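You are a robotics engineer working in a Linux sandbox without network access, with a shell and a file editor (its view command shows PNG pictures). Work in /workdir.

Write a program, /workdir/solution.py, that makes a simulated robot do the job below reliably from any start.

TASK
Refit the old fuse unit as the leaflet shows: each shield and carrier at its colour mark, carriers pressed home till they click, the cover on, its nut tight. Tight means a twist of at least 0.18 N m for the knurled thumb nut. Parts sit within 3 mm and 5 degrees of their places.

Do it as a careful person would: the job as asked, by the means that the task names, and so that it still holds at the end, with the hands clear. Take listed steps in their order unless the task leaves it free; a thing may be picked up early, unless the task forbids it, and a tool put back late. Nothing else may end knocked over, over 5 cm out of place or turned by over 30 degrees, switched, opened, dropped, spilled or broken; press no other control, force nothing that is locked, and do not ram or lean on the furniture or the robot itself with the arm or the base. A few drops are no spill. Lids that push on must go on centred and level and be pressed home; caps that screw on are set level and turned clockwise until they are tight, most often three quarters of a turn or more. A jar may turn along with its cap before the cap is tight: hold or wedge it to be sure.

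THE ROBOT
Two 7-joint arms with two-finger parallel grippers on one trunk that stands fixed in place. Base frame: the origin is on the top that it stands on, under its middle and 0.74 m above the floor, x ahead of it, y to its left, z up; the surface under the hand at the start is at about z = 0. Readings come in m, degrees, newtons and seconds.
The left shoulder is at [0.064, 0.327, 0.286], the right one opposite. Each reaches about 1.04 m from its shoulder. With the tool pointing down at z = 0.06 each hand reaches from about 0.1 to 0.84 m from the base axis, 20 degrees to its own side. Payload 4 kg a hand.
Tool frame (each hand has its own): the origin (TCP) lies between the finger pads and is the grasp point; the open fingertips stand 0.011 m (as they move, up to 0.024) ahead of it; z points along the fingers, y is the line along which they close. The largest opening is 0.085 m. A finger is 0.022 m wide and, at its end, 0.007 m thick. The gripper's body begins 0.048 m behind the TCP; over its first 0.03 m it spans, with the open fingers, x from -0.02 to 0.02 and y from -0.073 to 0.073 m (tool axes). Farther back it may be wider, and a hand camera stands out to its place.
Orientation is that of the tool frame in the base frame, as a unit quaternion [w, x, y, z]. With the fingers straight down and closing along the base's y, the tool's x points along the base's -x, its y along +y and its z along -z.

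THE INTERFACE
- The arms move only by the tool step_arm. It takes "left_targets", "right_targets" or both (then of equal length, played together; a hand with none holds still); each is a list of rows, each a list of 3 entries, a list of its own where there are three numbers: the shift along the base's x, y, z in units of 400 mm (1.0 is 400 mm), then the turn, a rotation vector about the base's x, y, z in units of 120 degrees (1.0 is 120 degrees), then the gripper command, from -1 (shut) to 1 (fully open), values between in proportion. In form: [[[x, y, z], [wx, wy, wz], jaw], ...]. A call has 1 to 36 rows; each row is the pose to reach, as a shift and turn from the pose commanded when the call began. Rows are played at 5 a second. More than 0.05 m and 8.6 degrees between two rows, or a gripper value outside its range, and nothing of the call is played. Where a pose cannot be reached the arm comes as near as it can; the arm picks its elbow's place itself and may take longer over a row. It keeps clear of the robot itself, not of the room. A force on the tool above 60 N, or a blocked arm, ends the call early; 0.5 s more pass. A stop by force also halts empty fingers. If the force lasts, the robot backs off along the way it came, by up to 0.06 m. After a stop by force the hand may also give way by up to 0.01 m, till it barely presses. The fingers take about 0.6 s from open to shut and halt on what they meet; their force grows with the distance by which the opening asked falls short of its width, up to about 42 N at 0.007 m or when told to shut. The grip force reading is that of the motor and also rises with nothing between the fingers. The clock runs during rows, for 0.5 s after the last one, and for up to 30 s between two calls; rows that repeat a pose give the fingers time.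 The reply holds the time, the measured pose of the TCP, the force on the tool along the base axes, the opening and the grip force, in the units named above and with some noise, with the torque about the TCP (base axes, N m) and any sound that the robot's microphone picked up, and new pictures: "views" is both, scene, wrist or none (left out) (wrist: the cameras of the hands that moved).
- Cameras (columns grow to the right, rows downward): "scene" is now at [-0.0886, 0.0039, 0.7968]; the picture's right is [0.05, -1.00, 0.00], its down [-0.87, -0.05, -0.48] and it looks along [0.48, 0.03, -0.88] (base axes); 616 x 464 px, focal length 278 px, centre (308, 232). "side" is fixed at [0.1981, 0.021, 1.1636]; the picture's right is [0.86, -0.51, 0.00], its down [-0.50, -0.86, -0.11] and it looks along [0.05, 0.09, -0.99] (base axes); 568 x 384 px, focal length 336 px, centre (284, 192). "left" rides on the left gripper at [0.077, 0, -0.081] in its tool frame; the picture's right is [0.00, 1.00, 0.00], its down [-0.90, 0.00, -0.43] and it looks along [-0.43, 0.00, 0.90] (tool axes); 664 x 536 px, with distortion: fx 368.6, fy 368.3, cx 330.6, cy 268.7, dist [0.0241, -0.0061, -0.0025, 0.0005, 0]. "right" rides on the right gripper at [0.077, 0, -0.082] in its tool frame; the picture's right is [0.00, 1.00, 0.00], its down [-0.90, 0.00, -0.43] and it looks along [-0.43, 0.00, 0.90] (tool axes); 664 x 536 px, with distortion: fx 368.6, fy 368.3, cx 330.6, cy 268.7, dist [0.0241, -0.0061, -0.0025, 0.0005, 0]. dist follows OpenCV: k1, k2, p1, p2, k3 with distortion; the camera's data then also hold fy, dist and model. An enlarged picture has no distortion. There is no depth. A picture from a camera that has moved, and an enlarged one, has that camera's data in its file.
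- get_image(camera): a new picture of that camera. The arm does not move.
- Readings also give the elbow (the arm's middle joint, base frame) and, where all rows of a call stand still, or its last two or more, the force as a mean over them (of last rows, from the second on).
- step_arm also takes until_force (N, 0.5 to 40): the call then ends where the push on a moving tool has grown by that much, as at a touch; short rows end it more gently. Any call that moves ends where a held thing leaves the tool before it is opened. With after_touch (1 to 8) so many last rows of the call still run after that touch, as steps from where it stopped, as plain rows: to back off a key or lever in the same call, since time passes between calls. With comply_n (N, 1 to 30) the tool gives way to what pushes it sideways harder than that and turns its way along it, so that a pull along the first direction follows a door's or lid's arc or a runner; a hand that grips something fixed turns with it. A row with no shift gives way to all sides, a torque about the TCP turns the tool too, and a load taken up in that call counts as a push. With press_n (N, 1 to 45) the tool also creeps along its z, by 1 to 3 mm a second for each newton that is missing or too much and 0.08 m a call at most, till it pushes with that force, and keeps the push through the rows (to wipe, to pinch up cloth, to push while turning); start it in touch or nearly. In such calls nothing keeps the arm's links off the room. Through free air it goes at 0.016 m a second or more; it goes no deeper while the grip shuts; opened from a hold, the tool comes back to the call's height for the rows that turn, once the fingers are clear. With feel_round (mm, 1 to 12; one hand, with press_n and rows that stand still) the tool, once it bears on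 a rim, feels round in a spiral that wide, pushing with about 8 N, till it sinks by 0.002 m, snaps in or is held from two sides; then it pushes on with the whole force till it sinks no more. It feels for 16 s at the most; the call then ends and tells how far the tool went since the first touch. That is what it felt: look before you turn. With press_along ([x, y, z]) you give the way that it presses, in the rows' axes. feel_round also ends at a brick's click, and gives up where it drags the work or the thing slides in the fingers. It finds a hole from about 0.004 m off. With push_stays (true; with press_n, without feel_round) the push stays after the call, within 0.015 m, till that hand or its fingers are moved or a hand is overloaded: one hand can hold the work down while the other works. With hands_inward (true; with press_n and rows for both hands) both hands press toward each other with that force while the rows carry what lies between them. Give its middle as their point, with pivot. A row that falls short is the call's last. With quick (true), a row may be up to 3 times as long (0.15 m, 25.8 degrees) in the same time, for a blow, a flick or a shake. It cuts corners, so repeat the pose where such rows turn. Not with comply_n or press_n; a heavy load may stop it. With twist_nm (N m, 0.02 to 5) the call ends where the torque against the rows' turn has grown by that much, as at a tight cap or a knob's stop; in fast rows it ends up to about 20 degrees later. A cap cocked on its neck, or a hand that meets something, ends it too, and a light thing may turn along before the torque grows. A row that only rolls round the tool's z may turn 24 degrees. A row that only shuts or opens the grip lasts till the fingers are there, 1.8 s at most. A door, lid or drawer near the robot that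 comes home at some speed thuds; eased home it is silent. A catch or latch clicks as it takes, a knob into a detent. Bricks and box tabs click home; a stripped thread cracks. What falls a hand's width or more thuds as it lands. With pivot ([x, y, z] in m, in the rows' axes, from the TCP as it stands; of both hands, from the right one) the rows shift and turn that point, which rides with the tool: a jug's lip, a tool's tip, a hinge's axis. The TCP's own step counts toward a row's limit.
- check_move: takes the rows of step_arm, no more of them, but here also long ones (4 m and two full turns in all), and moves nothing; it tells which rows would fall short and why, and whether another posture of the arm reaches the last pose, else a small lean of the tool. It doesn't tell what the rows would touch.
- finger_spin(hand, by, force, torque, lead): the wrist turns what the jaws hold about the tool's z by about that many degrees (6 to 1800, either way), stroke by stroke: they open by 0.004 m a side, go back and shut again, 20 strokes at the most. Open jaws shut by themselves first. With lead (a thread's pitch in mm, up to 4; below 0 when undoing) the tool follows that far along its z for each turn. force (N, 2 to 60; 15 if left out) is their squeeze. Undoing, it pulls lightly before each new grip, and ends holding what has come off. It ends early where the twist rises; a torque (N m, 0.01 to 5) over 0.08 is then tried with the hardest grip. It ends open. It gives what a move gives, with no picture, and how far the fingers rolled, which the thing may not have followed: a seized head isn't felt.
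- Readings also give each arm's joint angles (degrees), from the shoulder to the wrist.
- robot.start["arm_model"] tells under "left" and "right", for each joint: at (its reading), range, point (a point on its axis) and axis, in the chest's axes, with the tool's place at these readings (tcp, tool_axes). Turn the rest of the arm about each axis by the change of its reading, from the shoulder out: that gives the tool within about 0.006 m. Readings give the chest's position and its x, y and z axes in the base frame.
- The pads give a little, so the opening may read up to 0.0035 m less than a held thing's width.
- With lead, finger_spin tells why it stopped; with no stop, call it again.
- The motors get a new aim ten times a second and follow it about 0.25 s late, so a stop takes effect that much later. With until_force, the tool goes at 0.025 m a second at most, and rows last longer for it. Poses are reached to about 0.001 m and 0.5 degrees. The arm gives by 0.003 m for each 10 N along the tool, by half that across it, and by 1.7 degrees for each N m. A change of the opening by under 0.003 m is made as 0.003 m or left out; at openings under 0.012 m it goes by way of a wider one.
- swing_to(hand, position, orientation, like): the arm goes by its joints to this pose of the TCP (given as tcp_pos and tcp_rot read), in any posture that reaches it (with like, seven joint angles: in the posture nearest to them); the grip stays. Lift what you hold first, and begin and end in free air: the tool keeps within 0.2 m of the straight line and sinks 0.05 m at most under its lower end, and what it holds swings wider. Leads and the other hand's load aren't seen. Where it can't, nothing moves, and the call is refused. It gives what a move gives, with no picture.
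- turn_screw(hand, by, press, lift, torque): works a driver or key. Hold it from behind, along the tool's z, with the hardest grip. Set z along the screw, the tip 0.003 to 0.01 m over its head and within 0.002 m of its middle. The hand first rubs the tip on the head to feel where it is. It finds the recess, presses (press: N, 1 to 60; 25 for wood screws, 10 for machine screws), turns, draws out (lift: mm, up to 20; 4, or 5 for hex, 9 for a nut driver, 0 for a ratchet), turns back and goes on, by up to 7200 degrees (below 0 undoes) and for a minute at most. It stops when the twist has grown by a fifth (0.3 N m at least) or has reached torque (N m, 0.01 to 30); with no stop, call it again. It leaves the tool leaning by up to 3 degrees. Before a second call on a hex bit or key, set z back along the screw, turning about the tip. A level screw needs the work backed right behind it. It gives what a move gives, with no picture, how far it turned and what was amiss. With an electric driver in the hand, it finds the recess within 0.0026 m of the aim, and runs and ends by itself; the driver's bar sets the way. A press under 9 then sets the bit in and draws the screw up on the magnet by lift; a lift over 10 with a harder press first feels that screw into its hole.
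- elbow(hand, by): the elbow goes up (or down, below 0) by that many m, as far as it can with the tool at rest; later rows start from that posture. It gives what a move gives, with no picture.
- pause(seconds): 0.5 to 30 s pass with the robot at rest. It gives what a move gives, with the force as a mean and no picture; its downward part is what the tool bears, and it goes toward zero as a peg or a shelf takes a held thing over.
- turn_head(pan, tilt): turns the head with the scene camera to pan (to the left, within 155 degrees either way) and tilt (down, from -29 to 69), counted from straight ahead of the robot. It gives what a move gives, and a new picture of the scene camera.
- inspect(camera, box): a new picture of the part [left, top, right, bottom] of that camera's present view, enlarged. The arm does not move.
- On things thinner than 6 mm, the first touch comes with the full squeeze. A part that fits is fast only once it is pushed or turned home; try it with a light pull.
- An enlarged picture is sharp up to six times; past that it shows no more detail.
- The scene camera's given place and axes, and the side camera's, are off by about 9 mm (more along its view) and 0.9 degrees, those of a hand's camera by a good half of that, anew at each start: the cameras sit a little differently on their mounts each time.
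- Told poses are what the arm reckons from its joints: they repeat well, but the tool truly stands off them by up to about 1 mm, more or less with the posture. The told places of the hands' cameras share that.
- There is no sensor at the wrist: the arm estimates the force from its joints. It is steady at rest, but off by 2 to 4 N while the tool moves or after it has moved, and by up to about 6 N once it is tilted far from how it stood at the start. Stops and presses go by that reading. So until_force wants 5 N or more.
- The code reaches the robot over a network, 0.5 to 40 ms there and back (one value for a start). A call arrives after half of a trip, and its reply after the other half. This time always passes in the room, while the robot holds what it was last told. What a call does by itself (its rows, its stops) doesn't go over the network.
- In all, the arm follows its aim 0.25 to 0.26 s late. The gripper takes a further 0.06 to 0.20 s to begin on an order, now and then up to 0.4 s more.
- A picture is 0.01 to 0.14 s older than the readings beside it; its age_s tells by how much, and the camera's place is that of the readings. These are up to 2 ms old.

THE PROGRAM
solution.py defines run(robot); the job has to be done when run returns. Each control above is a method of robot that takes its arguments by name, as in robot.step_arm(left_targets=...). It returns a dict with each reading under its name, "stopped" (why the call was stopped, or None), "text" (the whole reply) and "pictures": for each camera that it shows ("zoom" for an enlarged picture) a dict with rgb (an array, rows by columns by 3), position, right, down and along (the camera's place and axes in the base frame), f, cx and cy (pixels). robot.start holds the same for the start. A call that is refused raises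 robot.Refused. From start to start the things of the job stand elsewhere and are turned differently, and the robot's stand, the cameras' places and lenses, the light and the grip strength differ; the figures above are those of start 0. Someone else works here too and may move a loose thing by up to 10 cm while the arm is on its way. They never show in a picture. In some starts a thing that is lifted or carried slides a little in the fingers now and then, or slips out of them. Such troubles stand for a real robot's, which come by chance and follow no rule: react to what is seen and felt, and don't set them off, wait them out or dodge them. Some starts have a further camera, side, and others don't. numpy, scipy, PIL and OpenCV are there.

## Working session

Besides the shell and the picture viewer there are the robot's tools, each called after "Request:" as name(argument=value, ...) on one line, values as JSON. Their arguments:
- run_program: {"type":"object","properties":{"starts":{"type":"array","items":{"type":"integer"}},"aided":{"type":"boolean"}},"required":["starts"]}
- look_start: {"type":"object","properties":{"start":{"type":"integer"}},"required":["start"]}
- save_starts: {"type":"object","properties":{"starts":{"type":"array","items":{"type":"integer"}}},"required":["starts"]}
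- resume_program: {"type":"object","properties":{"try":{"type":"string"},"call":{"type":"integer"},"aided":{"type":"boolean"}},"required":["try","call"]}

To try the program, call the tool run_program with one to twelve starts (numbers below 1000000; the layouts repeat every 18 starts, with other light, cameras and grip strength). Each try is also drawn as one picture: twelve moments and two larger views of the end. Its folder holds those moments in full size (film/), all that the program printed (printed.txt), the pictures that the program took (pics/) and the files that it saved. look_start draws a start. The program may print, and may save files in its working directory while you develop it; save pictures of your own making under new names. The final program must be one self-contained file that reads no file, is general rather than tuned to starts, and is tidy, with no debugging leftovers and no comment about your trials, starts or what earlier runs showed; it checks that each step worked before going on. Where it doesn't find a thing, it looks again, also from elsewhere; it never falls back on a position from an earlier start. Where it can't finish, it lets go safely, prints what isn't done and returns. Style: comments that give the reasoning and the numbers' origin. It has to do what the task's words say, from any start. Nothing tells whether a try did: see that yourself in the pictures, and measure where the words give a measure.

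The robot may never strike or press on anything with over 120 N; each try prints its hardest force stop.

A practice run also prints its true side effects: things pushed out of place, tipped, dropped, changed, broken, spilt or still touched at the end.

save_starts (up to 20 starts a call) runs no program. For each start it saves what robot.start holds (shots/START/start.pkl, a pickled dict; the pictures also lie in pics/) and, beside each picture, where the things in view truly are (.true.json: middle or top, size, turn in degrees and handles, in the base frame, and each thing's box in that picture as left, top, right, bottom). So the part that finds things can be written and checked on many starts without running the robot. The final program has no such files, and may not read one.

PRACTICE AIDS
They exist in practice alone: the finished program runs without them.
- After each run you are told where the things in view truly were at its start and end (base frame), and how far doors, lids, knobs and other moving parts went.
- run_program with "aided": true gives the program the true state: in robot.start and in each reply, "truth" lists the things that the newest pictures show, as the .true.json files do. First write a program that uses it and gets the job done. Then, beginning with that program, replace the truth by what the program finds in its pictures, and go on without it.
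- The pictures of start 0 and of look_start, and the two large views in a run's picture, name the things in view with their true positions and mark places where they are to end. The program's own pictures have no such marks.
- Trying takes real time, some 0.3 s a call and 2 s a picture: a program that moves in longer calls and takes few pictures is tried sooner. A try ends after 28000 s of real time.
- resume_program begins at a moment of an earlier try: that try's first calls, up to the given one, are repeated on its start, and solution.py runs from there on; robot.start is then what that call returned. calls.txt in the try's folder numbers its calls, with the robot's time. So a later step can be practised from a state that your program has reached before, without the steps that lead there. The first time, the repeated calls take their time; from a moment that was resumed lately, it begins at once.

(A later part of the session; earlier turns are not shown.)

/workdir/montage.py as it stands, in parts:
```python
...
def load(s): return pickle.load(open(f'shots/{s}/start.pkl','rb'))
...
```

View /workdir/v/m0.png

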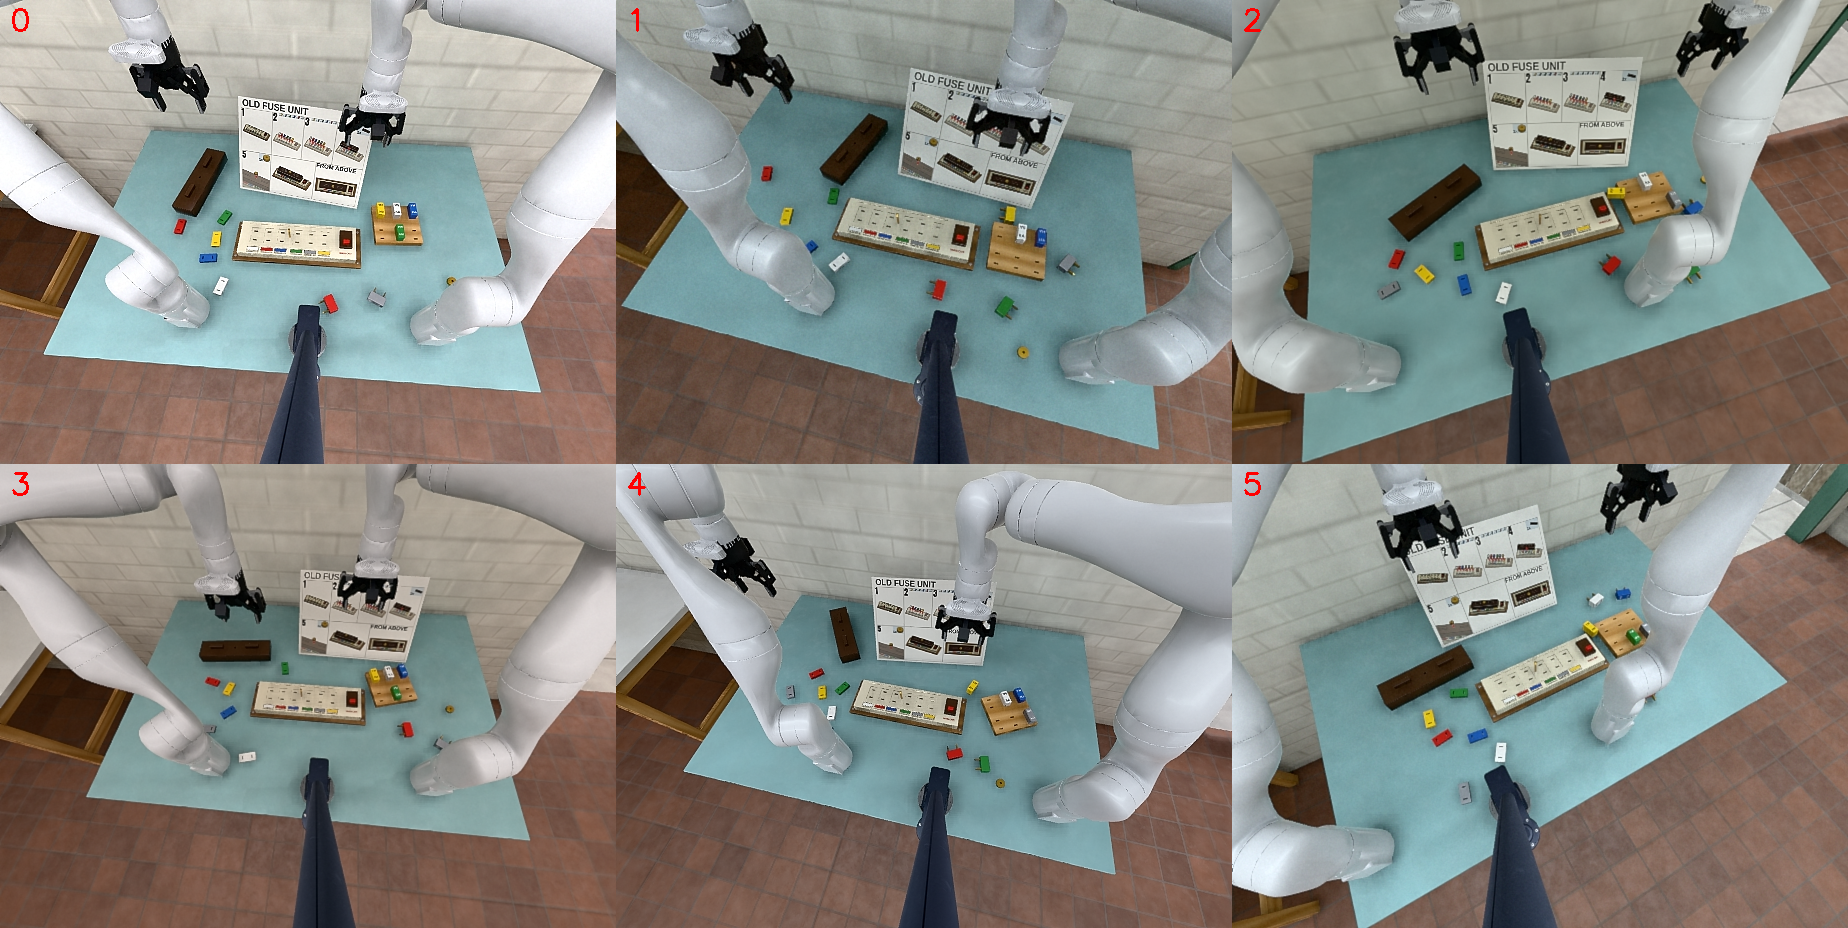

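View /workdir/v/m1.png

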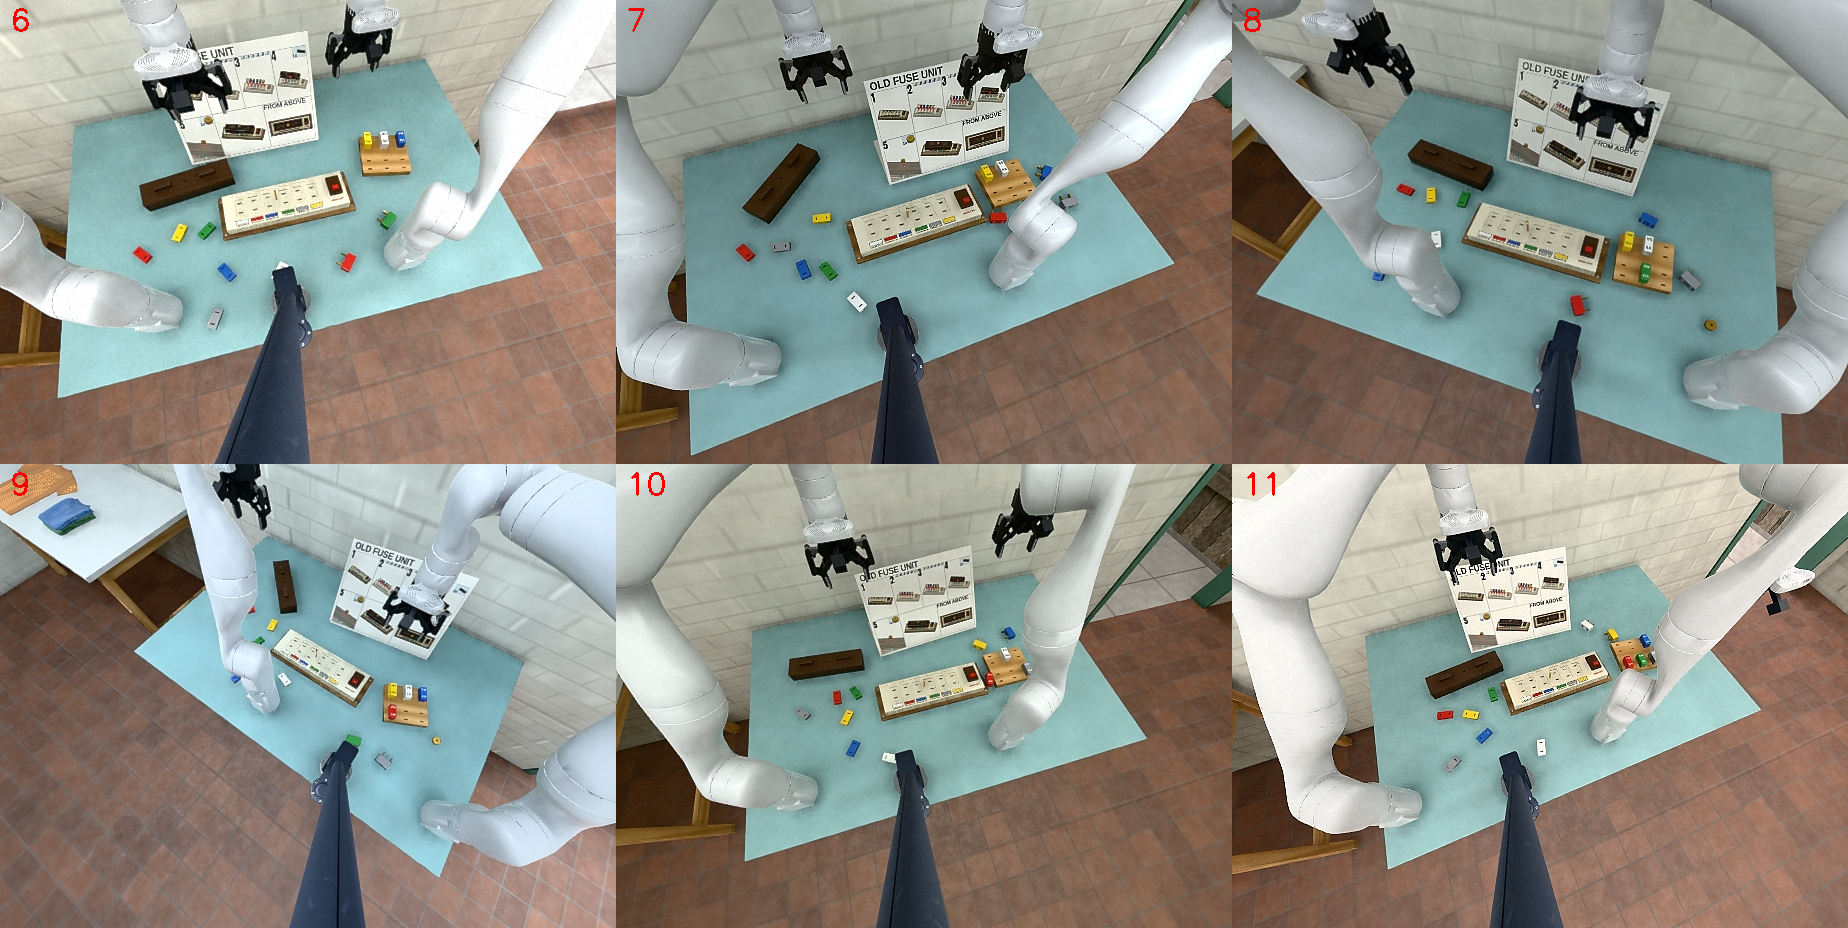

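View /workdir/v/m2.png

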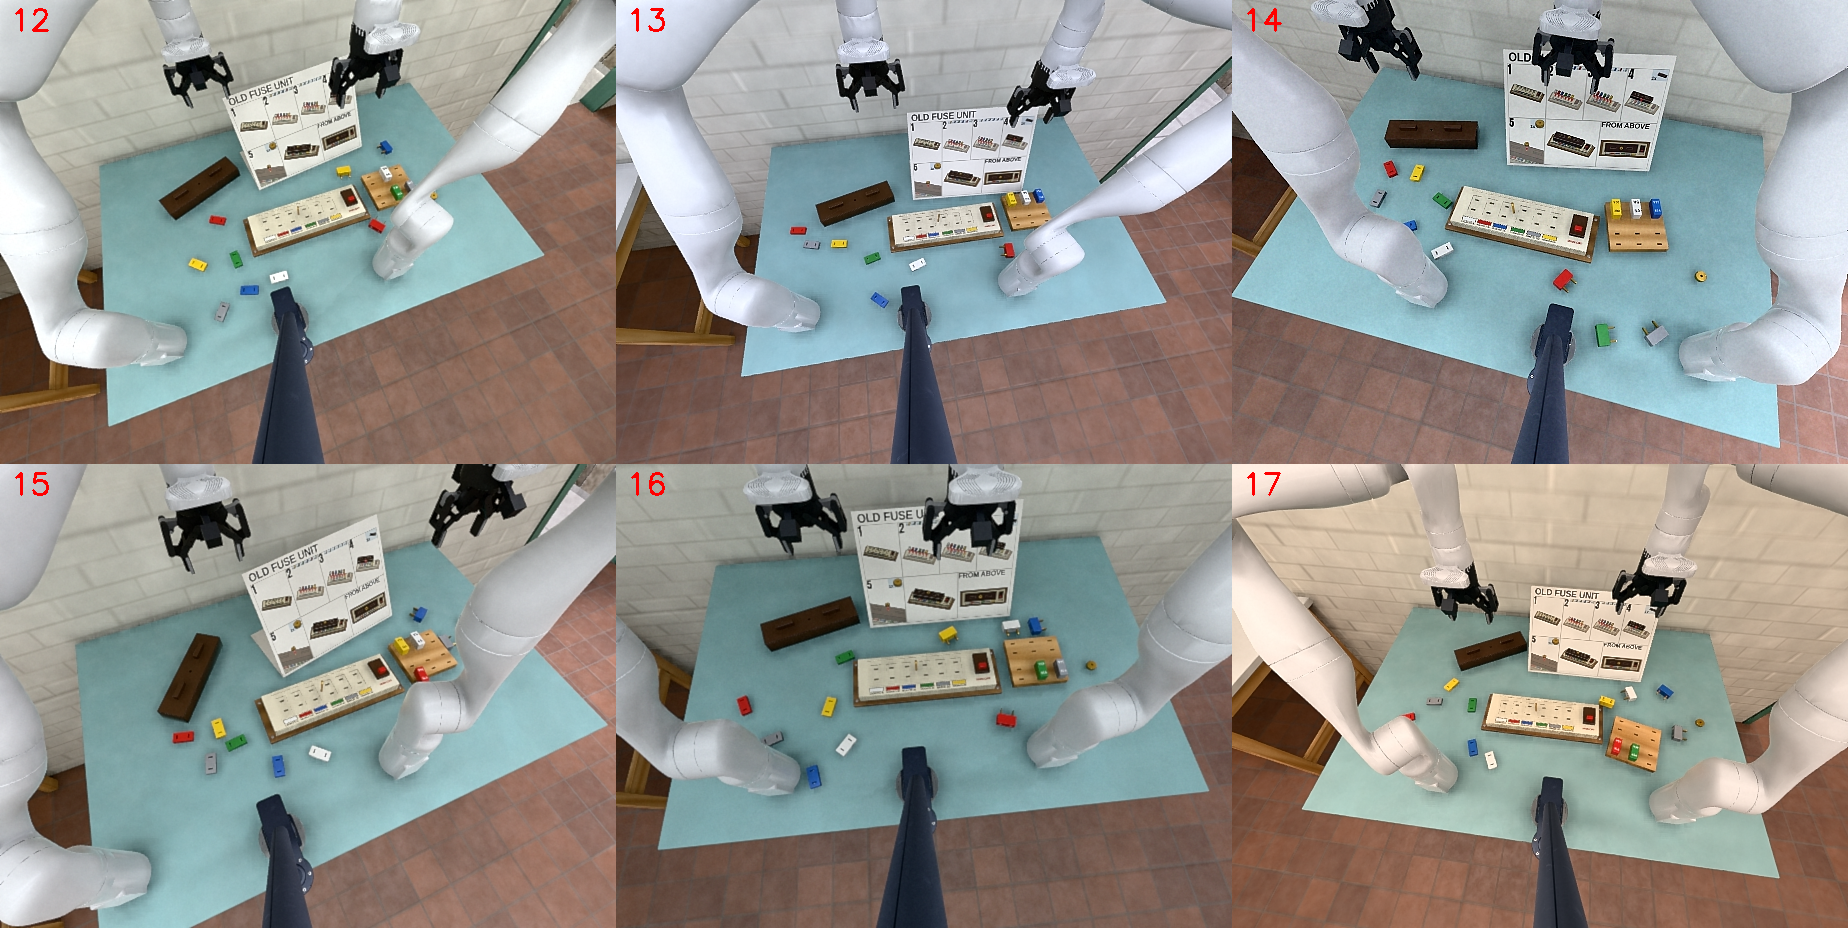

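```bash
cd /workdir; cat > tab.py <<'E'
import json,glob
for s in range(18):
    th={}
    for f in glob.glob(f'shots/{s}/pics/*.true.json'):
        for t in json.load(open(f))['things']:
            th[(t['name'],tuple(t['centre']))]=t
    print('---',s)
    for n in sorted(set(k[0] for k in th)):
        print('  ',n[:14],' | '.join('%.3f %.3f %.3f y%d t%d'%(*t['centre'],t['yaw'],t['tilt']) for k,t in th.items() if k[0]==n))
E
python3 tab.py
```

```text
--- 0
   carrier holder 0.380 -0.268 0.011 y-87 t0
   fuse carrier 0.421 -0.265 0.026 y-87 t0 | 0.100 -0.052 0.011 y116 t90 | 0.424 -0.318 0.026 y-87 t0 | 0.339 -0.270 0.026 y-87 t0 | 0.135 -0.195 0.011 y-26 t90 | 0.418 -0.213 0.026 y-87 t0
   fuse cover 0.507 0.412 0.029 y-12 t0
   fuse shield 0.135 0.265 0.006 y-104 t0 | 0.326 0.444 0.006 y-92 t0 | 0.221 0.324 0.006 y-173 t0 | 0.371 0.304 0.006 y-113 t0 | 0.186 0.497 0.006 y-147 t0 | 0.288 0.314 0.006 y-85 t0
   fuse unit leaf 0.564 0.055 0.133 y-98 t0
   knurled thumb  0.196 -0.419 0.008 y-61 t0
--- 1
   carrier holder 0.305 -0.158 0.011 y-90 t0
   fuse carrier 0.346 -0.158 0.026 y-90 t0 | 0.147 0.035 0.011 y88 t90 | 0.346 -0.211 0.026 y-90 t0 | 0.139 -0.150 0.011 y-115 t90 | 0.294 -0.300 0.011 y-121 t90 | 0.412 -0.118 0.011 y90 t90
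   fuse cover 0.539 0.386 0.029 y164 t0
   fuse shield 0.159 0.304 0.006 y-121 t0 | 0.386 0.628 0.006 y108 t0 | 0.174 0.402 0.006 y-119 t0 | 0.355 0.397 0.006 y-80 t0 | 0.179 0.544 0.006 y154 t0 | 0.257 0.502 0.006 y-78 t0
   fuse unit leaf 0.564 0.015 0.133 y-94 t0
   knurled thumb  0.045 -0.198 0.008 y-46 t0
--- 2
   carrier holder 0.305 -0.460 0.011 y-91 t0
   fuse carrier 0.346 -0.460 0.026 y-91 t0 | 0.144 -0.271 0.011 y28 t90 | 0.239 -0.565 0.011 y15 t90 | 0.056 -0.464 0.011 y-171 t90 | 0.264 -0.512 0.026 y-90 t0 | 0.334 -0.366 0.024 y159 t7
   fuse cover 0.461 0.135 0.029 y-61 t0
   fuse shield 0.146 0.015 0.006 y-122 t0 | 0.320 0.269 0.006 y-119 t0 | 0.198 0.108 0.006 y-87 t0 | 0.296 0.105 0.006 y81 t0 | 0.239 0.296 0.006 y-163 t0 | 0.255 0.202 0.006 y-58 t0
   fuse unit leaf 0.579 -0.274 0.133 y-105 t0
   knurled thumb  0.314 -0.655 0.008 y-179 t0
--- 3
   carrier holder 0.378 -0.242 0.011 y-75 t0
   fuse carrier 0.417 -0.231 0.026 y-75 t0 | 0.213 -0.279 0.011 y98 t90 | 0.431 -0.282 0.026 y-75 t0 | 0.338 -0.252 0.026 y-75 t0 | 0.176 -0.401 0.011 y-30 t90 | 0.403 -0.180 0.026 y-75 t0
   fuse cover 0.485 0.353 0.029 y-84 t0
   fuse shield 0.079 0.229 0.006 y14 t0 | 0.347 0.418 0.006 y166 t0 | 0.229 0.328 0.006 y42 t0 | 0.429 0.153 0.006 y-79 t0 | 0.163 0.384 0.006 y180 t0 | 0.322 0.348 0.006 y74 t0
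   fuse unit leaf 0.594 -0.103 0.133 y-91 t0
   knurled thumb  0.302 -0.443 0.008 y-67 t0
--- 4
   carrier holder 0.335 -0.197 0.011 y-64 t0
   fuse carrier 0.372 -0.179 0.026 y-64 t0 | 0.155 -0.032 0.011 y26 t90 | 0.396 -0.227 0.026 y-64 t0 | 0.134 -0.124 0.011 y102 t90 | 0.322 -0.263 0.026 y-64 t0 | 0.398 -0.062 0.022 y-114 t0
   fuse cover 0.555 0.491 0.029 y-149 t0
   fuse shield 0.205 0.409 0.006 y-75 t0 | 0.351 0.532 0.006 y43 t0 | 0.138 0.409 0.006 y8 t0 | 0.310 0.410 0.006 y61 t0 | 0.255 0.593 0.006 y120 t0 | 0.278 0.476 0.006 y-66 t0
   fuse unit leaf 0.589 0.128 0.133 y-82 t0
   knurled thumb  0.088 -0.186 0.008 y-149 t0
--- 5
   carrier holder 0.305 -0.558 0.011 y-90 t0
   fuse carrier 0.475 -0.552 0.011 y17 t90 | 0.083 -0.485 0.011 y169 t90 | 0.455 -0.658 0.011 y-14 t90 | 0.264 -0.558 0.026 y-90 t0 | 0.264 -0.611 0.026 y-90 t0 | 0.358 -0.457 0.022 y-76 t0
   fuse cover 0.442 0.065 0.029 y-85 t0
   fuse shield 0.132 -0.032 0.006 y-120 t0 | 0.246 0.093 0.006 y-171 t0 | 0.205 0.004 0.006 y173 t0 | 0.354 0.002 0.006 y-24 t0 | 0.079 0.092 0.006 y-103 t0 | 0.316 0.106 0.006 y-98 t0
   fuse unit leaf 0.625 -0.223 0.133 y-91 t0
   knurled thumb  0.233 -0.761 0.008 y51 t0
--- 6
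   carrier holder 0.382 -0.393 0.011 y-102 t0
   fuse carrier 0.422 -0.401 0.026 y-102 t0 | 0.075 -0.171 0.011 y48 t90 | 0.411 -0.453 0.026 y-102 t0 | 0.168 -0.324 0.011 y37 t90 | 0.433 -0.349 0.026 y-102 t0
   fuse cover 0.423 0.226 0.029 y-83 t0
   fuse shield 0.091 0.011 0.006 y-130 t0 | 0.235 0.381 0.006 y131 t0 | 0.126 0.155 0.006 y-59 t0 | 0.264 0.195 0.006 y37 t0 | 0.011 0.202 0.006 y60 t0 | 0.275 0.271 0.006 y-121 t0
   fuse unit leaf 0.598 0.002 0.133 y-91 t0
   knurled thumb  0.138 -0.590 0.008 y-96 t0
--- 7
   carrier holder 0.322 -0.460 0.011 y-90 t0
   fuse carrier 0.363 -0.459 0.026 y-90 t0 | 0.226 -0.384 0.011 y36 t90 | 0.318 -0.593 0.011 y49 t90 | 0.199 -0.611 0.011 y-2 t90 | 0.363 -0.406 0.026 y-90 t0
   fuse cover 0.551 0.194 0.029 y-46 t0
   fuse shield 0.118 0.076 0.006 y-64 t0 | 0.359 0.336 0.006 y-60 t0 | 0.255 0.193 0.006 y-82 t0 | 0.228 0.130 0.006 y-67 t0 | 0.343 0.241 0.006 y-11 t0 | 0.394 0.112 0.006 y-12 t0
   fuse unit leaf 0.538 -0.323 0.133 y-90 t0
--- 8
   carrier holder 0.313 -0.150 0.011 y-87 t0
   fuse carrier 0.354 -0.148 0.026 y-87 t0 | 0.148 -0.016 0.011 y-61 t90 | 0.460 -0.144 0.011 y-17 t90 | 0.272 -0.152 0.026 y-87 t0 | 0.305 -0.279 0.011 y-33 t90 | 0.351 -0.095 0.026 y-87 t0
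   fuse cover 0.458 0.490 0.029 y-97 t0
   fuse shield 0.205 0.418 0.006 y-62 t0 | 0.334 0.589 0.006 y174 t0 | 0.075 0.519 0.006 y101 t0 | 0.356 0.403 0.006 y-86 t0 | 0.339 0.503 0.006 y-63 t0
   fuse unit leaf 0.630 0.121 0.133 y-92 t0
   knurled thumb  0.197 -0.334 0.008 y-5 t0
--- 9
   carrier holder 0.327 -0.089 0.011 y-63 t0
   fuse carrier 0.364 -0.071 0.026 y-63 t0 | 0.267 -0.060 0.026 y-63 t0 | 0.387 -0.118 0.026 y-63 t0 | 0.104 -0.005 0.011 y-164 t90 | 0.116 -0.119 0.011 y-10 t90 | 0.340 -0.024 0.026 y-63 t0
   fuse cover 0.526 0.600 0.029 y-136 t0
   fuse shield 0.162 0.329 0.006 y162 t0 | 0.339 0.654 0.006 y-129 t0 | 0.072 0.480 0.006 y78 t0 | 0.236 0.517 0.006 y-98 t0 | 0.106 0.560 0.006 y172 t0 | 0.335 0.520 0.006 y-74 t0
   fuse unit leaf 0.616 0.146 0.133 y-81 t0
   knurled thumb  0.273 -0.234 0.008 y-156 t0
--- 10
   carrier holder 0.305 -0.458 0.011 y-90 t0
   fuse carrier 0.346 -0.458 0.026 y-90 t0 | 0.262 -0.361 0.022 y-106 t0 | 0.453 -0.524 0.011 y94 t90 | 0.157 -0.409 0.022 y-167 t0 | 0.264 -0.511 0.026 y-90 t0 | 0.436 -0.398 0.011 y-42 t90
   fuse cover 0.496 0.203 0.029 y84 t0
   fuse shield 0.087 0.047 0.006 y-27 t0 | 0.353 0.188 0.006 y-91 t0 | 0.152 0.159 0.006 y53 t0 | 0.354 0.120 0.006 y-69 t0 | 0.323 0.313 0.006 y132 t0 | 0.265 0.164 0.006 y-125 t0
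   fuse unit leaf 0.603 -0.199 0.133 y-85 t0
   knurled thumb  0.192 -0.540 0.008 y76 t0
--- 11
   carrier holder 0.285 -0.585 0.011 y-98 t0
   fuse carrier 0.491 -0.483 0.011 y-67 t90 | 0.252 -0.527 0.026 y-98 t0 | 0.319 -0.643 0.026 y-98 t0 | 0.245 -0.579 0.026 y-98 t0 | 0.238 -0.632 0.026 y-98 t0 | 0.406 -0.544 0.011 y90 t90
   fuse cover 0.430 0.055 0.029 y96 t0
   fuse shield 0.078 -0.107 0.006 y-107 t0 | 0.304 0.163 0.006 y167 t0 | 0.184 0.056 0.006 y-154 t0 | 0.322 -0.014 0.006 y-91 t0 | 0.131 0.175 0.006 y27 t0 | 0.273 0.079 0.006 y148 t0
   fuse unit leaf 0.610 -0.204 0.133 y-94 t0
   knurled thumb  0.119 -0.617 0.008 y-111 t0
--- 12
   carrier holder 0.305 -0.458 0.011 y-90 t0
   fuse carrier 0.346 -0.458 0.026 y-90 t0 | 0.189 -0.360 0.011 y-54 t90 | 0.467 -0.519 0.011 y97 t90 | 0.264 -0.458 0.026 y-90 t0 | 0.264 -0.511 0.026 y-90 t0 | 0.414 -0.336 0.011 y172 t90
   fuse cover 0.523 0.152 0.029 y-67 t0
   fuse shield 0.132 -0.006 0.006 y177 t0 | 0.386 0.129 0.006 y-30 t0 | 0.125 0.087 0.006 y-18 t0 | 0.232 0.102 0.006 y-84 t0 | 0.092 0.176 0.006 y54 t0 | 0.255 0.216 0.006 y-41 t0
   fuse unit leaf 0.577 -0.229 0.133 y-82 t0
   knurled thumb  0.221 -0.582 0.008 y-29 t0
--- 13
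   carrier holder 0.305 -0.458 0.011 y-90 t0
   fuse carrier 0.346 -0.458 0.026 y-90 t0 | 0.164 -0.340 0.011 y84 t90 | 0.346 -0.511 0.026 y-90 t0 | 0.119 -0.436 0.011 y-169 t90 | 0.129 -0.510 0.011 y-93 t90 | 0.346 -0.405 0.026 y-90 t0
   fuse cover 0.425 0.154 0.029 y-75 t0
   fuse shield 0.163 -0.034 0.006 y18 t0 | 0.352 0.363 0.006 y171 t0 | 0.068 0.100 0.006 y137 t0 | 0.209 0.114 0.006 y-165 t0 | 0.289 0.315 0.006 y-15 t0 | 0.278 0.222 0.006 y172 t0
   fuse unit leaf 0.501 -0.270 0.133 y-94 t0
   knurled thumb  0.245 -0.620 0.008 y-59 t0
--- 14
   carrier holder 0.350 -0.146 0.011 y-76 t0
   fuse carrier 0.389 -0.135 0.026 y-76 t0 | 0.154 0.003 0.011 y-120 t90 | 0.402 -0.187 0.026 y-76 t0 | 0.054 -0.115 0.011 y-71 t90 | 0.086 -0.221 0.011 y46 t90 | 0.376 -0.084 0.026 y-76 t0
   fuse cover 0.507 0.493 0.029 y103 t0
   fuse shield 0.158 0.332 0.006 y44 t0 | 0.365 0.576 0.006 y132 t0 | 0.198 0.452 0.006 y34 t0 | 0.301 0.388 0.006 y-23 t0 | 0.263 0.566 0.006 y-91 t0 | 0.371 0.493 0.006 y-87 t0
   fuse unit leaf 0.599 0.060 0.133 y-79 t0
   knurled thumb  0.251 -0.322 0.008 y-27 t0
--- 15
   carrier holder 0.305 -0.558 0.011 y-90 t0
   fuse carrier 0.346 -0.558 0.026 y-90 t0 | 0.234 -0.502 0.026 y81 t3 | 0.453 -0.639 0.011 y36 t90 | 0.124 -0.570 0.011 y-143 t90 | 0.317 -0.659 0.011 y-93 t90 | 0.346 -0.505 0.026 y-90 t0
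   fuse cover 0.496 0.085 0.029 y144 t0
   fuse shield 0.147 -0.155 0.006 y136 t0 | 0.327 0.154 0.006 y164 t0 | 0.158 -0.048 0.006 y-103 t0 | 0.259 0.031 0.006 y-175 t0 | 0.230 0.105 0.006 y-103 t0 | 0.315 0.062 0.006 y-90 t0
   fuse unit leaf 0.535 -0.338 0.133 y-78 t0
   knurled thumb  0.373 -0.759 0.008 y-39 t0
--- 16
   carrier holder 0.305 -0.358 0.011 y-90 t0
   fuse carrier 0.418 -0.315 0.011 y-177 t90 | 0.150 -0.246 0.011 y-17 t90 | 0.421 -0.395 0.011 y-86 t90 | 0.264 -0.358 0.026 y-90 t0 | 0.264 -0.411 0.026 y-90 t0 | 0.409 -0.131 0.011 y-155 t90
   fuse cover 0.488 0.267 0.029 y-74 t0
   fuse shield 0.118 0.169 0.006 y-130 t0 | 0.253 0.441 0.006 y112 t0 | 0.047 0.249 0.006 y-77 t0 | 0.374 0.173 0.006 y-160 t0 | 0.152 0.359 0.006 y19 t0 | 0.226 0.214 0.006 y-107 t0
   fuse unit leaf 0.565 -0.112 0.133 y-90 t0
   knurled thumb  0.277 -0.513 0.008 y107 t0
--- 17
   carrier holder 0.234 -0.248 0.011 y-104 t0
   fuse carrier 0.417 -0.239 0.011 y110 t90 | 0.207 -0.186 0.026 y-104 t0 | 0.439 -0.366 0.011 y139 t90 | 0.194 -0.238 0.026 y-104 t0 | 0.285 -0.400 0.011 y-99 t90 | 0.364 -0.158 0.022 y-14 t0
   fuse cover 0.545 0.284 0.029 y-60 t0
   fuse shield 0.124 0.194 0.006 y118 t0 | 0.230 0.509 0.006 y-156 t0 | 0.157 0.261 0.006 y-68 t0 | 0.306 0.302 0.006 y97 t0 | 0.305 0.437 0.006 y-173 t0 | 0.379 0.398 0.006 y-119 t0
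   fuse unit leaf 0.575 -0.078 0.133 y-90 t0
   knurled thumb  0.335 -0.473 0.008 y-126 t0
```

```bash
cd /workdir; cat > lib0.py <<'E'
import numpy as np, cv2, pickle, math
from scipy.spatial.transform import Rotation as Rot
def q2R(q): return Rot.from_quat([q[1],q[2],q[3],q[0]]).as_matrix()
def R2q(R):
    q=Rot.from_matrix(R).as_quat(); return [float(q[3]),float(q[0]),float(q[1]),float(q[2])]
DOWN=np.diag([-1.,1.,-1.])
def rz(d): return Rot.from_euler('z',d,degrees=True).as_matrix()
def ry(d): return Rot.from_euler('y',d,degrees=True).as_matrix()
def rx(d): return Rot.from_euler('x',d,degrees=True).as_matrix()
class Bot:
    def __init__(s,robot):
        s.r=robot; s.last=robot.start; s.jaw={'left':1.,'right':1.}; s.n=0
    def pose(s,h): return np.array(s.last[h+'_tcp_pos'],float), q2R(s.last[h+'_tcp_rot'])
    def move(s,h,p=None,R=None,jaw=None,step=0.045,hold=0,**kw):
        p0,R0=s.pose(h)
        p=p0 if p is None else np.array(p,float); R=R0 if R is None else R
        if jaw is not None: s.jaw[h]=jaw
        d=p-p0; w=Rot.from_matrix(R@R0.T).as_rotvec(degrees=True)
        n=int(min(36-hold,max(1,math.ceil(np.linalg.norm(d)/step),math.ceil(np.linalg.norm(w)/8))))
        rows=[[list(map(float,d*min(1,(i+1)/n)/0.4)),list(map(float,w*min(1,(i+1)/n)/120)),s.jaw[h]] for i in range(n+hold)]
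        s.last=s.r.step_arm(**{h+'_targets':rows},**kw)
        if s.last['stopped']: print('STOP',s.last['stopped'])
        return s.last
    def save(s,name,rep):
        pickle.dump(rep,open(f'{name}.pkl','wb'))
        for c,p in rep['pictures'].items(): cv2.imwrite(f'{name}_{c}.png',p['rgb'][:,:,::-1])
E
cat > ex1.py <<'E'
def run(robot):
    b=Bot(robot)
    print(robot.start.get('truth'))
    b.move('right',[0.35,-0.30,0.30],DOWN)
    b.save('leaf',robot.inspect(camera='scene',box=[232,90,382,215]))
    b.save('leaf1',robot.inspect(camera='scene',box=[235,105,310,165]))
    b.save('leaf2',robot.inspect(camera='scene',box=[300,105,375,165]))
    b.save('leaf3',robot.inspect(camera='scene',box=[235,145,310,205]))
    b.save('leaf4',robot.inspect(camera='scene',box=[300,150,375,210]))
    b.save('unit',robot.inspect(camera='scene',box=[228,205,368,285]))
    r=b.move('right',[0.30,0.0,0.20],DOWN); print(r['text'])
    b.save('u1',robot.get_image(camera='right'))
    b.move('right',[0.30,0.05,0.11],DOWN)
    b.save('u2',robot.get_image(camera='right'))
    r=robot.inspect(camera='right',box=[230,150,430,310]); print(r['text'],{k:v for k,v in r['pictures']['zoom'].items() if k!='rgb'})
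    b.save('u2z',r)
    b.move('right',[0.38,-0.268,0.13],DOWN)
    b.save('h1',robot.get_image(camera='right'))
    b.move('right',[0.16,-0.195,0.08],DOWN)
    b.save('c1',robot.get_image(camera='right'))
    b.move('right',[0.21,-0.419,0.08],DOWN)
    b.save('n1',robot.get_image(camera='right'))
    b.save('n1z',robot.inspect(camera='right',box=[250,130,410,290]))
    b.move('left',[0.31,0.314,0.07],DOWN)
    b.save('s1',robot.get_image(camera='left'))
    b.move('left',[0.31,0.314,0.2],DOWN)
    b.move('left',[0.50,0.412,0.2],DOWN@rz(0))
    b.save('k1',robot.get_image(camera='left'))
E
cat lib0.py ex1.py > solution.py
```

```text
(no output)
```

Request:
run_program(starts=[0], aided=true)

```text
start 0: the program ran to its end; ended at 18 s after 24 calls; force stops 0; side effects: none; picture: runs/002_start0/film.png
truly, at the start (base frame, m): fuse shield middle [0.135, 0.265, 0.006], turned -104.0 degrees; fuse shield middle [0.326, 0.444, 0.006], turned -92.0 degrees; fuse shield middle [0.221, 0.324, 0.006], turned -173.0 degrees; fuse shield middle [0.371, 0.304, 0.006], turned -113.0 degrees; fuse shield middle [0.186, 0.497, 0.006], turned -147.0 degrees; fuse shield middle [0.288, 0.314, 0.006], turned -85.0 degrees; fuse cover middle [0.507, 0.412, 0.029], turned -12.0 degrees; fuse carrier middle [0.421, -0.265, 0.026], turned -87.0 degrees; fuse carrier middle [0.1, -0.052, 0.011], turned 116.0 degrees; fuse carrier middle [0.424, -0.318, 0.026], turned -87.0 degrees; fuse carrier middle [0.339, -0.27, 0.026], turned -87.0 degrees; fuse carrier middle [0.135, -0.195, 0.011], turned -26.0 degrees; fuse carrier middle [0.418, -0.213, 0.026], turned -87.0 degrees; knurled thumb nut middle [0.196, -0.419, 0.008], turned -61.0 degrees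; fuse unit leaflet middle [0.564, 0.055, 0.133], turned -98.0 degrees; carrier holder middle [0.38, -0.268, 0.011], turned -87.0 degrees
truly, at the end (base frame, m): fuse shield middle [0.135, 0.265, 0.006], turned -104.0 degrees; fuse shield middle [0.326, 0.444, 0.006], turned -92.0 degrees; fuse shield middle [0.221, 0.324, 0.006], turned -173.0 degrees; fuse shield middle [0.371, 0.304, 0.006], turned -113.0 degrees; fuse shield middle [0.186, 0.497, 0.006], turned -147.0 degrees; fuse shield middle [0.288, 0.314, 0.006], turned -85.0 degrees; fuse cover middle [0.507, 0.412, 0.029], turned -12.0 degrees; fuse carrier middle [0.421, -0.265, 0.026], turned -87.0 degrees; fuse carrier middle [0.1, -0.052, 0.011], turned 116.0 degrees; fuse carrier middle [0.424, -0.318, 0.026], turned -87.0 degrees; fuse carrier middle [0.339, -0.27, 0.026], turned -87.0 degrees; fuse carrier middle [0.135, -0.195, 0.011], turned -26.0 degrees; fuse carrier middle [0.418, -0.213, 0.026], turned -87.0 degrees; knurled thumb nut middle [0.196, -0.419, 0.008], turned -61.0 degrees; carrier holder middle [0.38, -0.268, 0.011], turned -87.0 degrees; fuse unit leaflet middle [0.564, 0.055, 0.133], turned -98.0 degrees
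 [0.507, 0.412, 0.029], 'size': [0.27, 0.074, 0.058], 'yaw': -12.0, 'tilt': 0, 'foot_top_z': [0.0, 0.058]}, {'name': 'fuse carrier', 'centre': [0.421, -0.265, 0.026], 'size': [0.022, 0.048, 0.044], 'yaw': -87.0, 'tilt': 0, 'foot_top_z': [0.004, 0.048]}, {'name': 'fuse carrier', 'centre': [0.1, -0.052, 0.011], 'size': [0.022, 0.048, 0.044], 'yaw': 116.0, 'tilt': 90, 'foot_top_z': [0.0, 0.022]}, {'name': 'fuse carrier', 'centre': [0.424, -0.318, 0.026], 'size': [0.022, 0.048, 0.044], 'yaw': -87.0, 'tilt': 0, 'foot_top_z': [0.004, 0.048]}, {'name': 'fuse carrier', 'centre': [0.339, -0.27, 0.026], 'size': [0.022, 0.048, 0.044], 'yaw': -87.0, 'tilt': 0, 'foot_top_z': [0.004, 0.048]}, {'name': 'fuse carrier', 'centre': [0.135, -0.195, 0.011], 'size': [0.022, 0.048, 0.044], 'yaw': -26.0, 'tilt': 90, 'foot_top_z': [0.0, 0.022]}, {'name': 'fuse carrier', 'centre': [0.418, -0.213, 0.026], 'size': [0.022, 0.048, 0.044], 'yaw': -87.0, 'tilt': 0, 'foot_top_z': [0.004, 0.048]}, {'name': 'knurled thumb nut', 'centre': [0.196, -0.419, 0.008], 'size': [0.026, 0.026, 0.015], 'yaw': -61.0, 'tilt': 0, 'foot_top_z': [0.0, 0.015]}, {'name': 'fuse unit leaflet', 'centre': [0.564, 0.055, 0.133], 'size': [0.42, 0.193, 0.265], 'yaw': -98.0, 'tilt': 0, 'foot_top_z': [0.0, 0.265]}, {'name': 'carrier holder', 'centre': [0.38, -0.268, 0.011], 'size': [0.15, 0.14, 0.022], 'yaw': -87.0, 'tilt': 0, 'foot_top_z': [0.0, 0.022]}]
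time_s: 4.1
left_tcp_pos: [0.439, 0.3206, 0.3825]
left_tcp_rot: [0.001, -0.001, 1.0, 0.0]
left_ft_force: [0.6, -0.3, -0.7]
left_torque: [0.07, 0.08, 0.04]
left_gripper_width: 0.0853
left_grip_force: 0.1
left_joint angles: [126.8, -40.9, 73.8, 84.5, 40.6, 104.7, 134.4]
left_elbow: [0.23, 0.541, 0.6081]
right_tcp_pos: [0.3009, 0.0, 0.1994]
right_tcp_rot: [0.0, 0.0, 1.0, -0.001]
right_ft_force: [1.4, -0.8, 0.3]
right_torque: [0.07, 0.1, -0.02]
right_gripper_width: 0.0853
right_grip_force: 0.2
right_joint angles: [24.3, 26.1, -41.7, 101.8, 19.8, 59.8, 106.8]
right_elbow: [0.2278, -0.262, 0.6659]
right joints allow a turn about the tool's z of: [360.0, -120.0]
chest position: [0.0002, 0.0, 0.2859]
chest axes: [[1.0, 0.0001, 0.0], [-0.0001, 1.0, 0.0], [0.0, 0.0, 1.0]]
head pan, tilt: [3.1, 61.2]
3.33 times; it has an f, cx and cy of its own {'position': array([0.2234, 0.0507, 0.1919]), 'right': array([-7.0e-04,  1.0e+00, -1.7e-03]), 'down': array([0.9033, 0.0014, 0.4291]), 'along': array([ 0.4291, -0.0013, -0.9033]), 'f': 1225.7, 'cx': 334.1, 'cy': 395.9, 'age_s': 0.136}
```

```bash
cd /workdir; ls -R runs/002_start0 | head -80; cat runs/002_start0/calls.txt
```

```text
runs/002_start0:
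c1.pkl
c1_right.png
calls.txt
film
film.png
h1.pkl
h1_right.png
k1.pkl
k1_left.png
leaf.pkl
leaf1.pkl
leaf1_zoom.png
leaf2.pkl
leaf2_zoom.png
leaf3.pkl
leaf3_zoom.png
leaf4.pkl
leaf4_zoom.png
leaf_zoom.png
n1.pkl
n1_right.png
n1z.pkl
n1z_zoom.png
pics
printed.txt
s1.pkl
s1_left.png
solution.py
u1.pkl
u1_right.png
u2.pkl
u2_right.png
u2z.pkl
u2z_zoom.png
unit.pkl
unit_zoom.png

runs/002_start0/film:
00_0s.png
01_0s.png
02_5s.png
03_5s.png
04_5s.png
05_12s.png
06_12s.png
07_18s.png
08_18s.png
09_18s.png
10_18s.png
11_18s.png

runs/002_start0/pics:
000_left.json
000_left.png
000_right.json
000_right.png
000_scene.json
000_scene.png
000_side.json
000_side.png
002_zoom.json
002_zoom.png
003_zoom.json
003_zoom.png
004_zoom.json
004_zoom.png
005_zoom.json
005_zoom.png
006_zoom.json
006_zoom.png
007_zoom.json
007_zoom.png
009_right.json
009_right.png
012_right.json
012_right.png
013_zoom.json
013_zoom.png
015_right.json
1 1.7 s step_arm
2 1.7 s inspect
3 1.7 s inspect
4 1.8 s inspect
5 1.8 s inspect
6 1.8 s inspect
7 1.8 s inspect
8 4.1 s step_arm
9 4.1 s get_image
10 5.4 s step_arm
11 5.4 s get_image
12 5.5 s inspect
13 8.3 s step_arm
14 8.3 s get_image
15 11.6 s step_arm
16 11.6 s get_image
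17 12.9 s step_arm
18 12.9 s get_image
19 13.0 s inspect
20 15.2 s step_arm
21 15.2 s get_image
22 16.5 s step_arm
23 18.2 s step_arm
24 18.2 s get_image
```

```bash
cd /workdir/runs/002_start0; python3 -c "
import cv2,numpy as np
a=[cv2.imread(f'leaf{i}_zoom.png') for i in (1,2,3,4)]
print([x.shape for x in a])
a=[cv2.resize(x,(750,600)) for x in a]
cv2.imwrite('/workdir/v/a.png',np.vstack([np.hstack(a[:2]),np.hstack(a[2:])]))
a=[cv2.imread(f) for f in ['u1_right.png','u2_right.png','h1_right.png','c1_right.png','n1_right.png','s1_left.png']]
cv2.imwrite('/workdir/v/b.png',np.vstack([np.hstack(a[:3]),np.hstack(a[3:])]))
"
```

```text
[(464, 616, 3), (464, 616, 3), (464, 616, 3), (464, 616, 3)]
```

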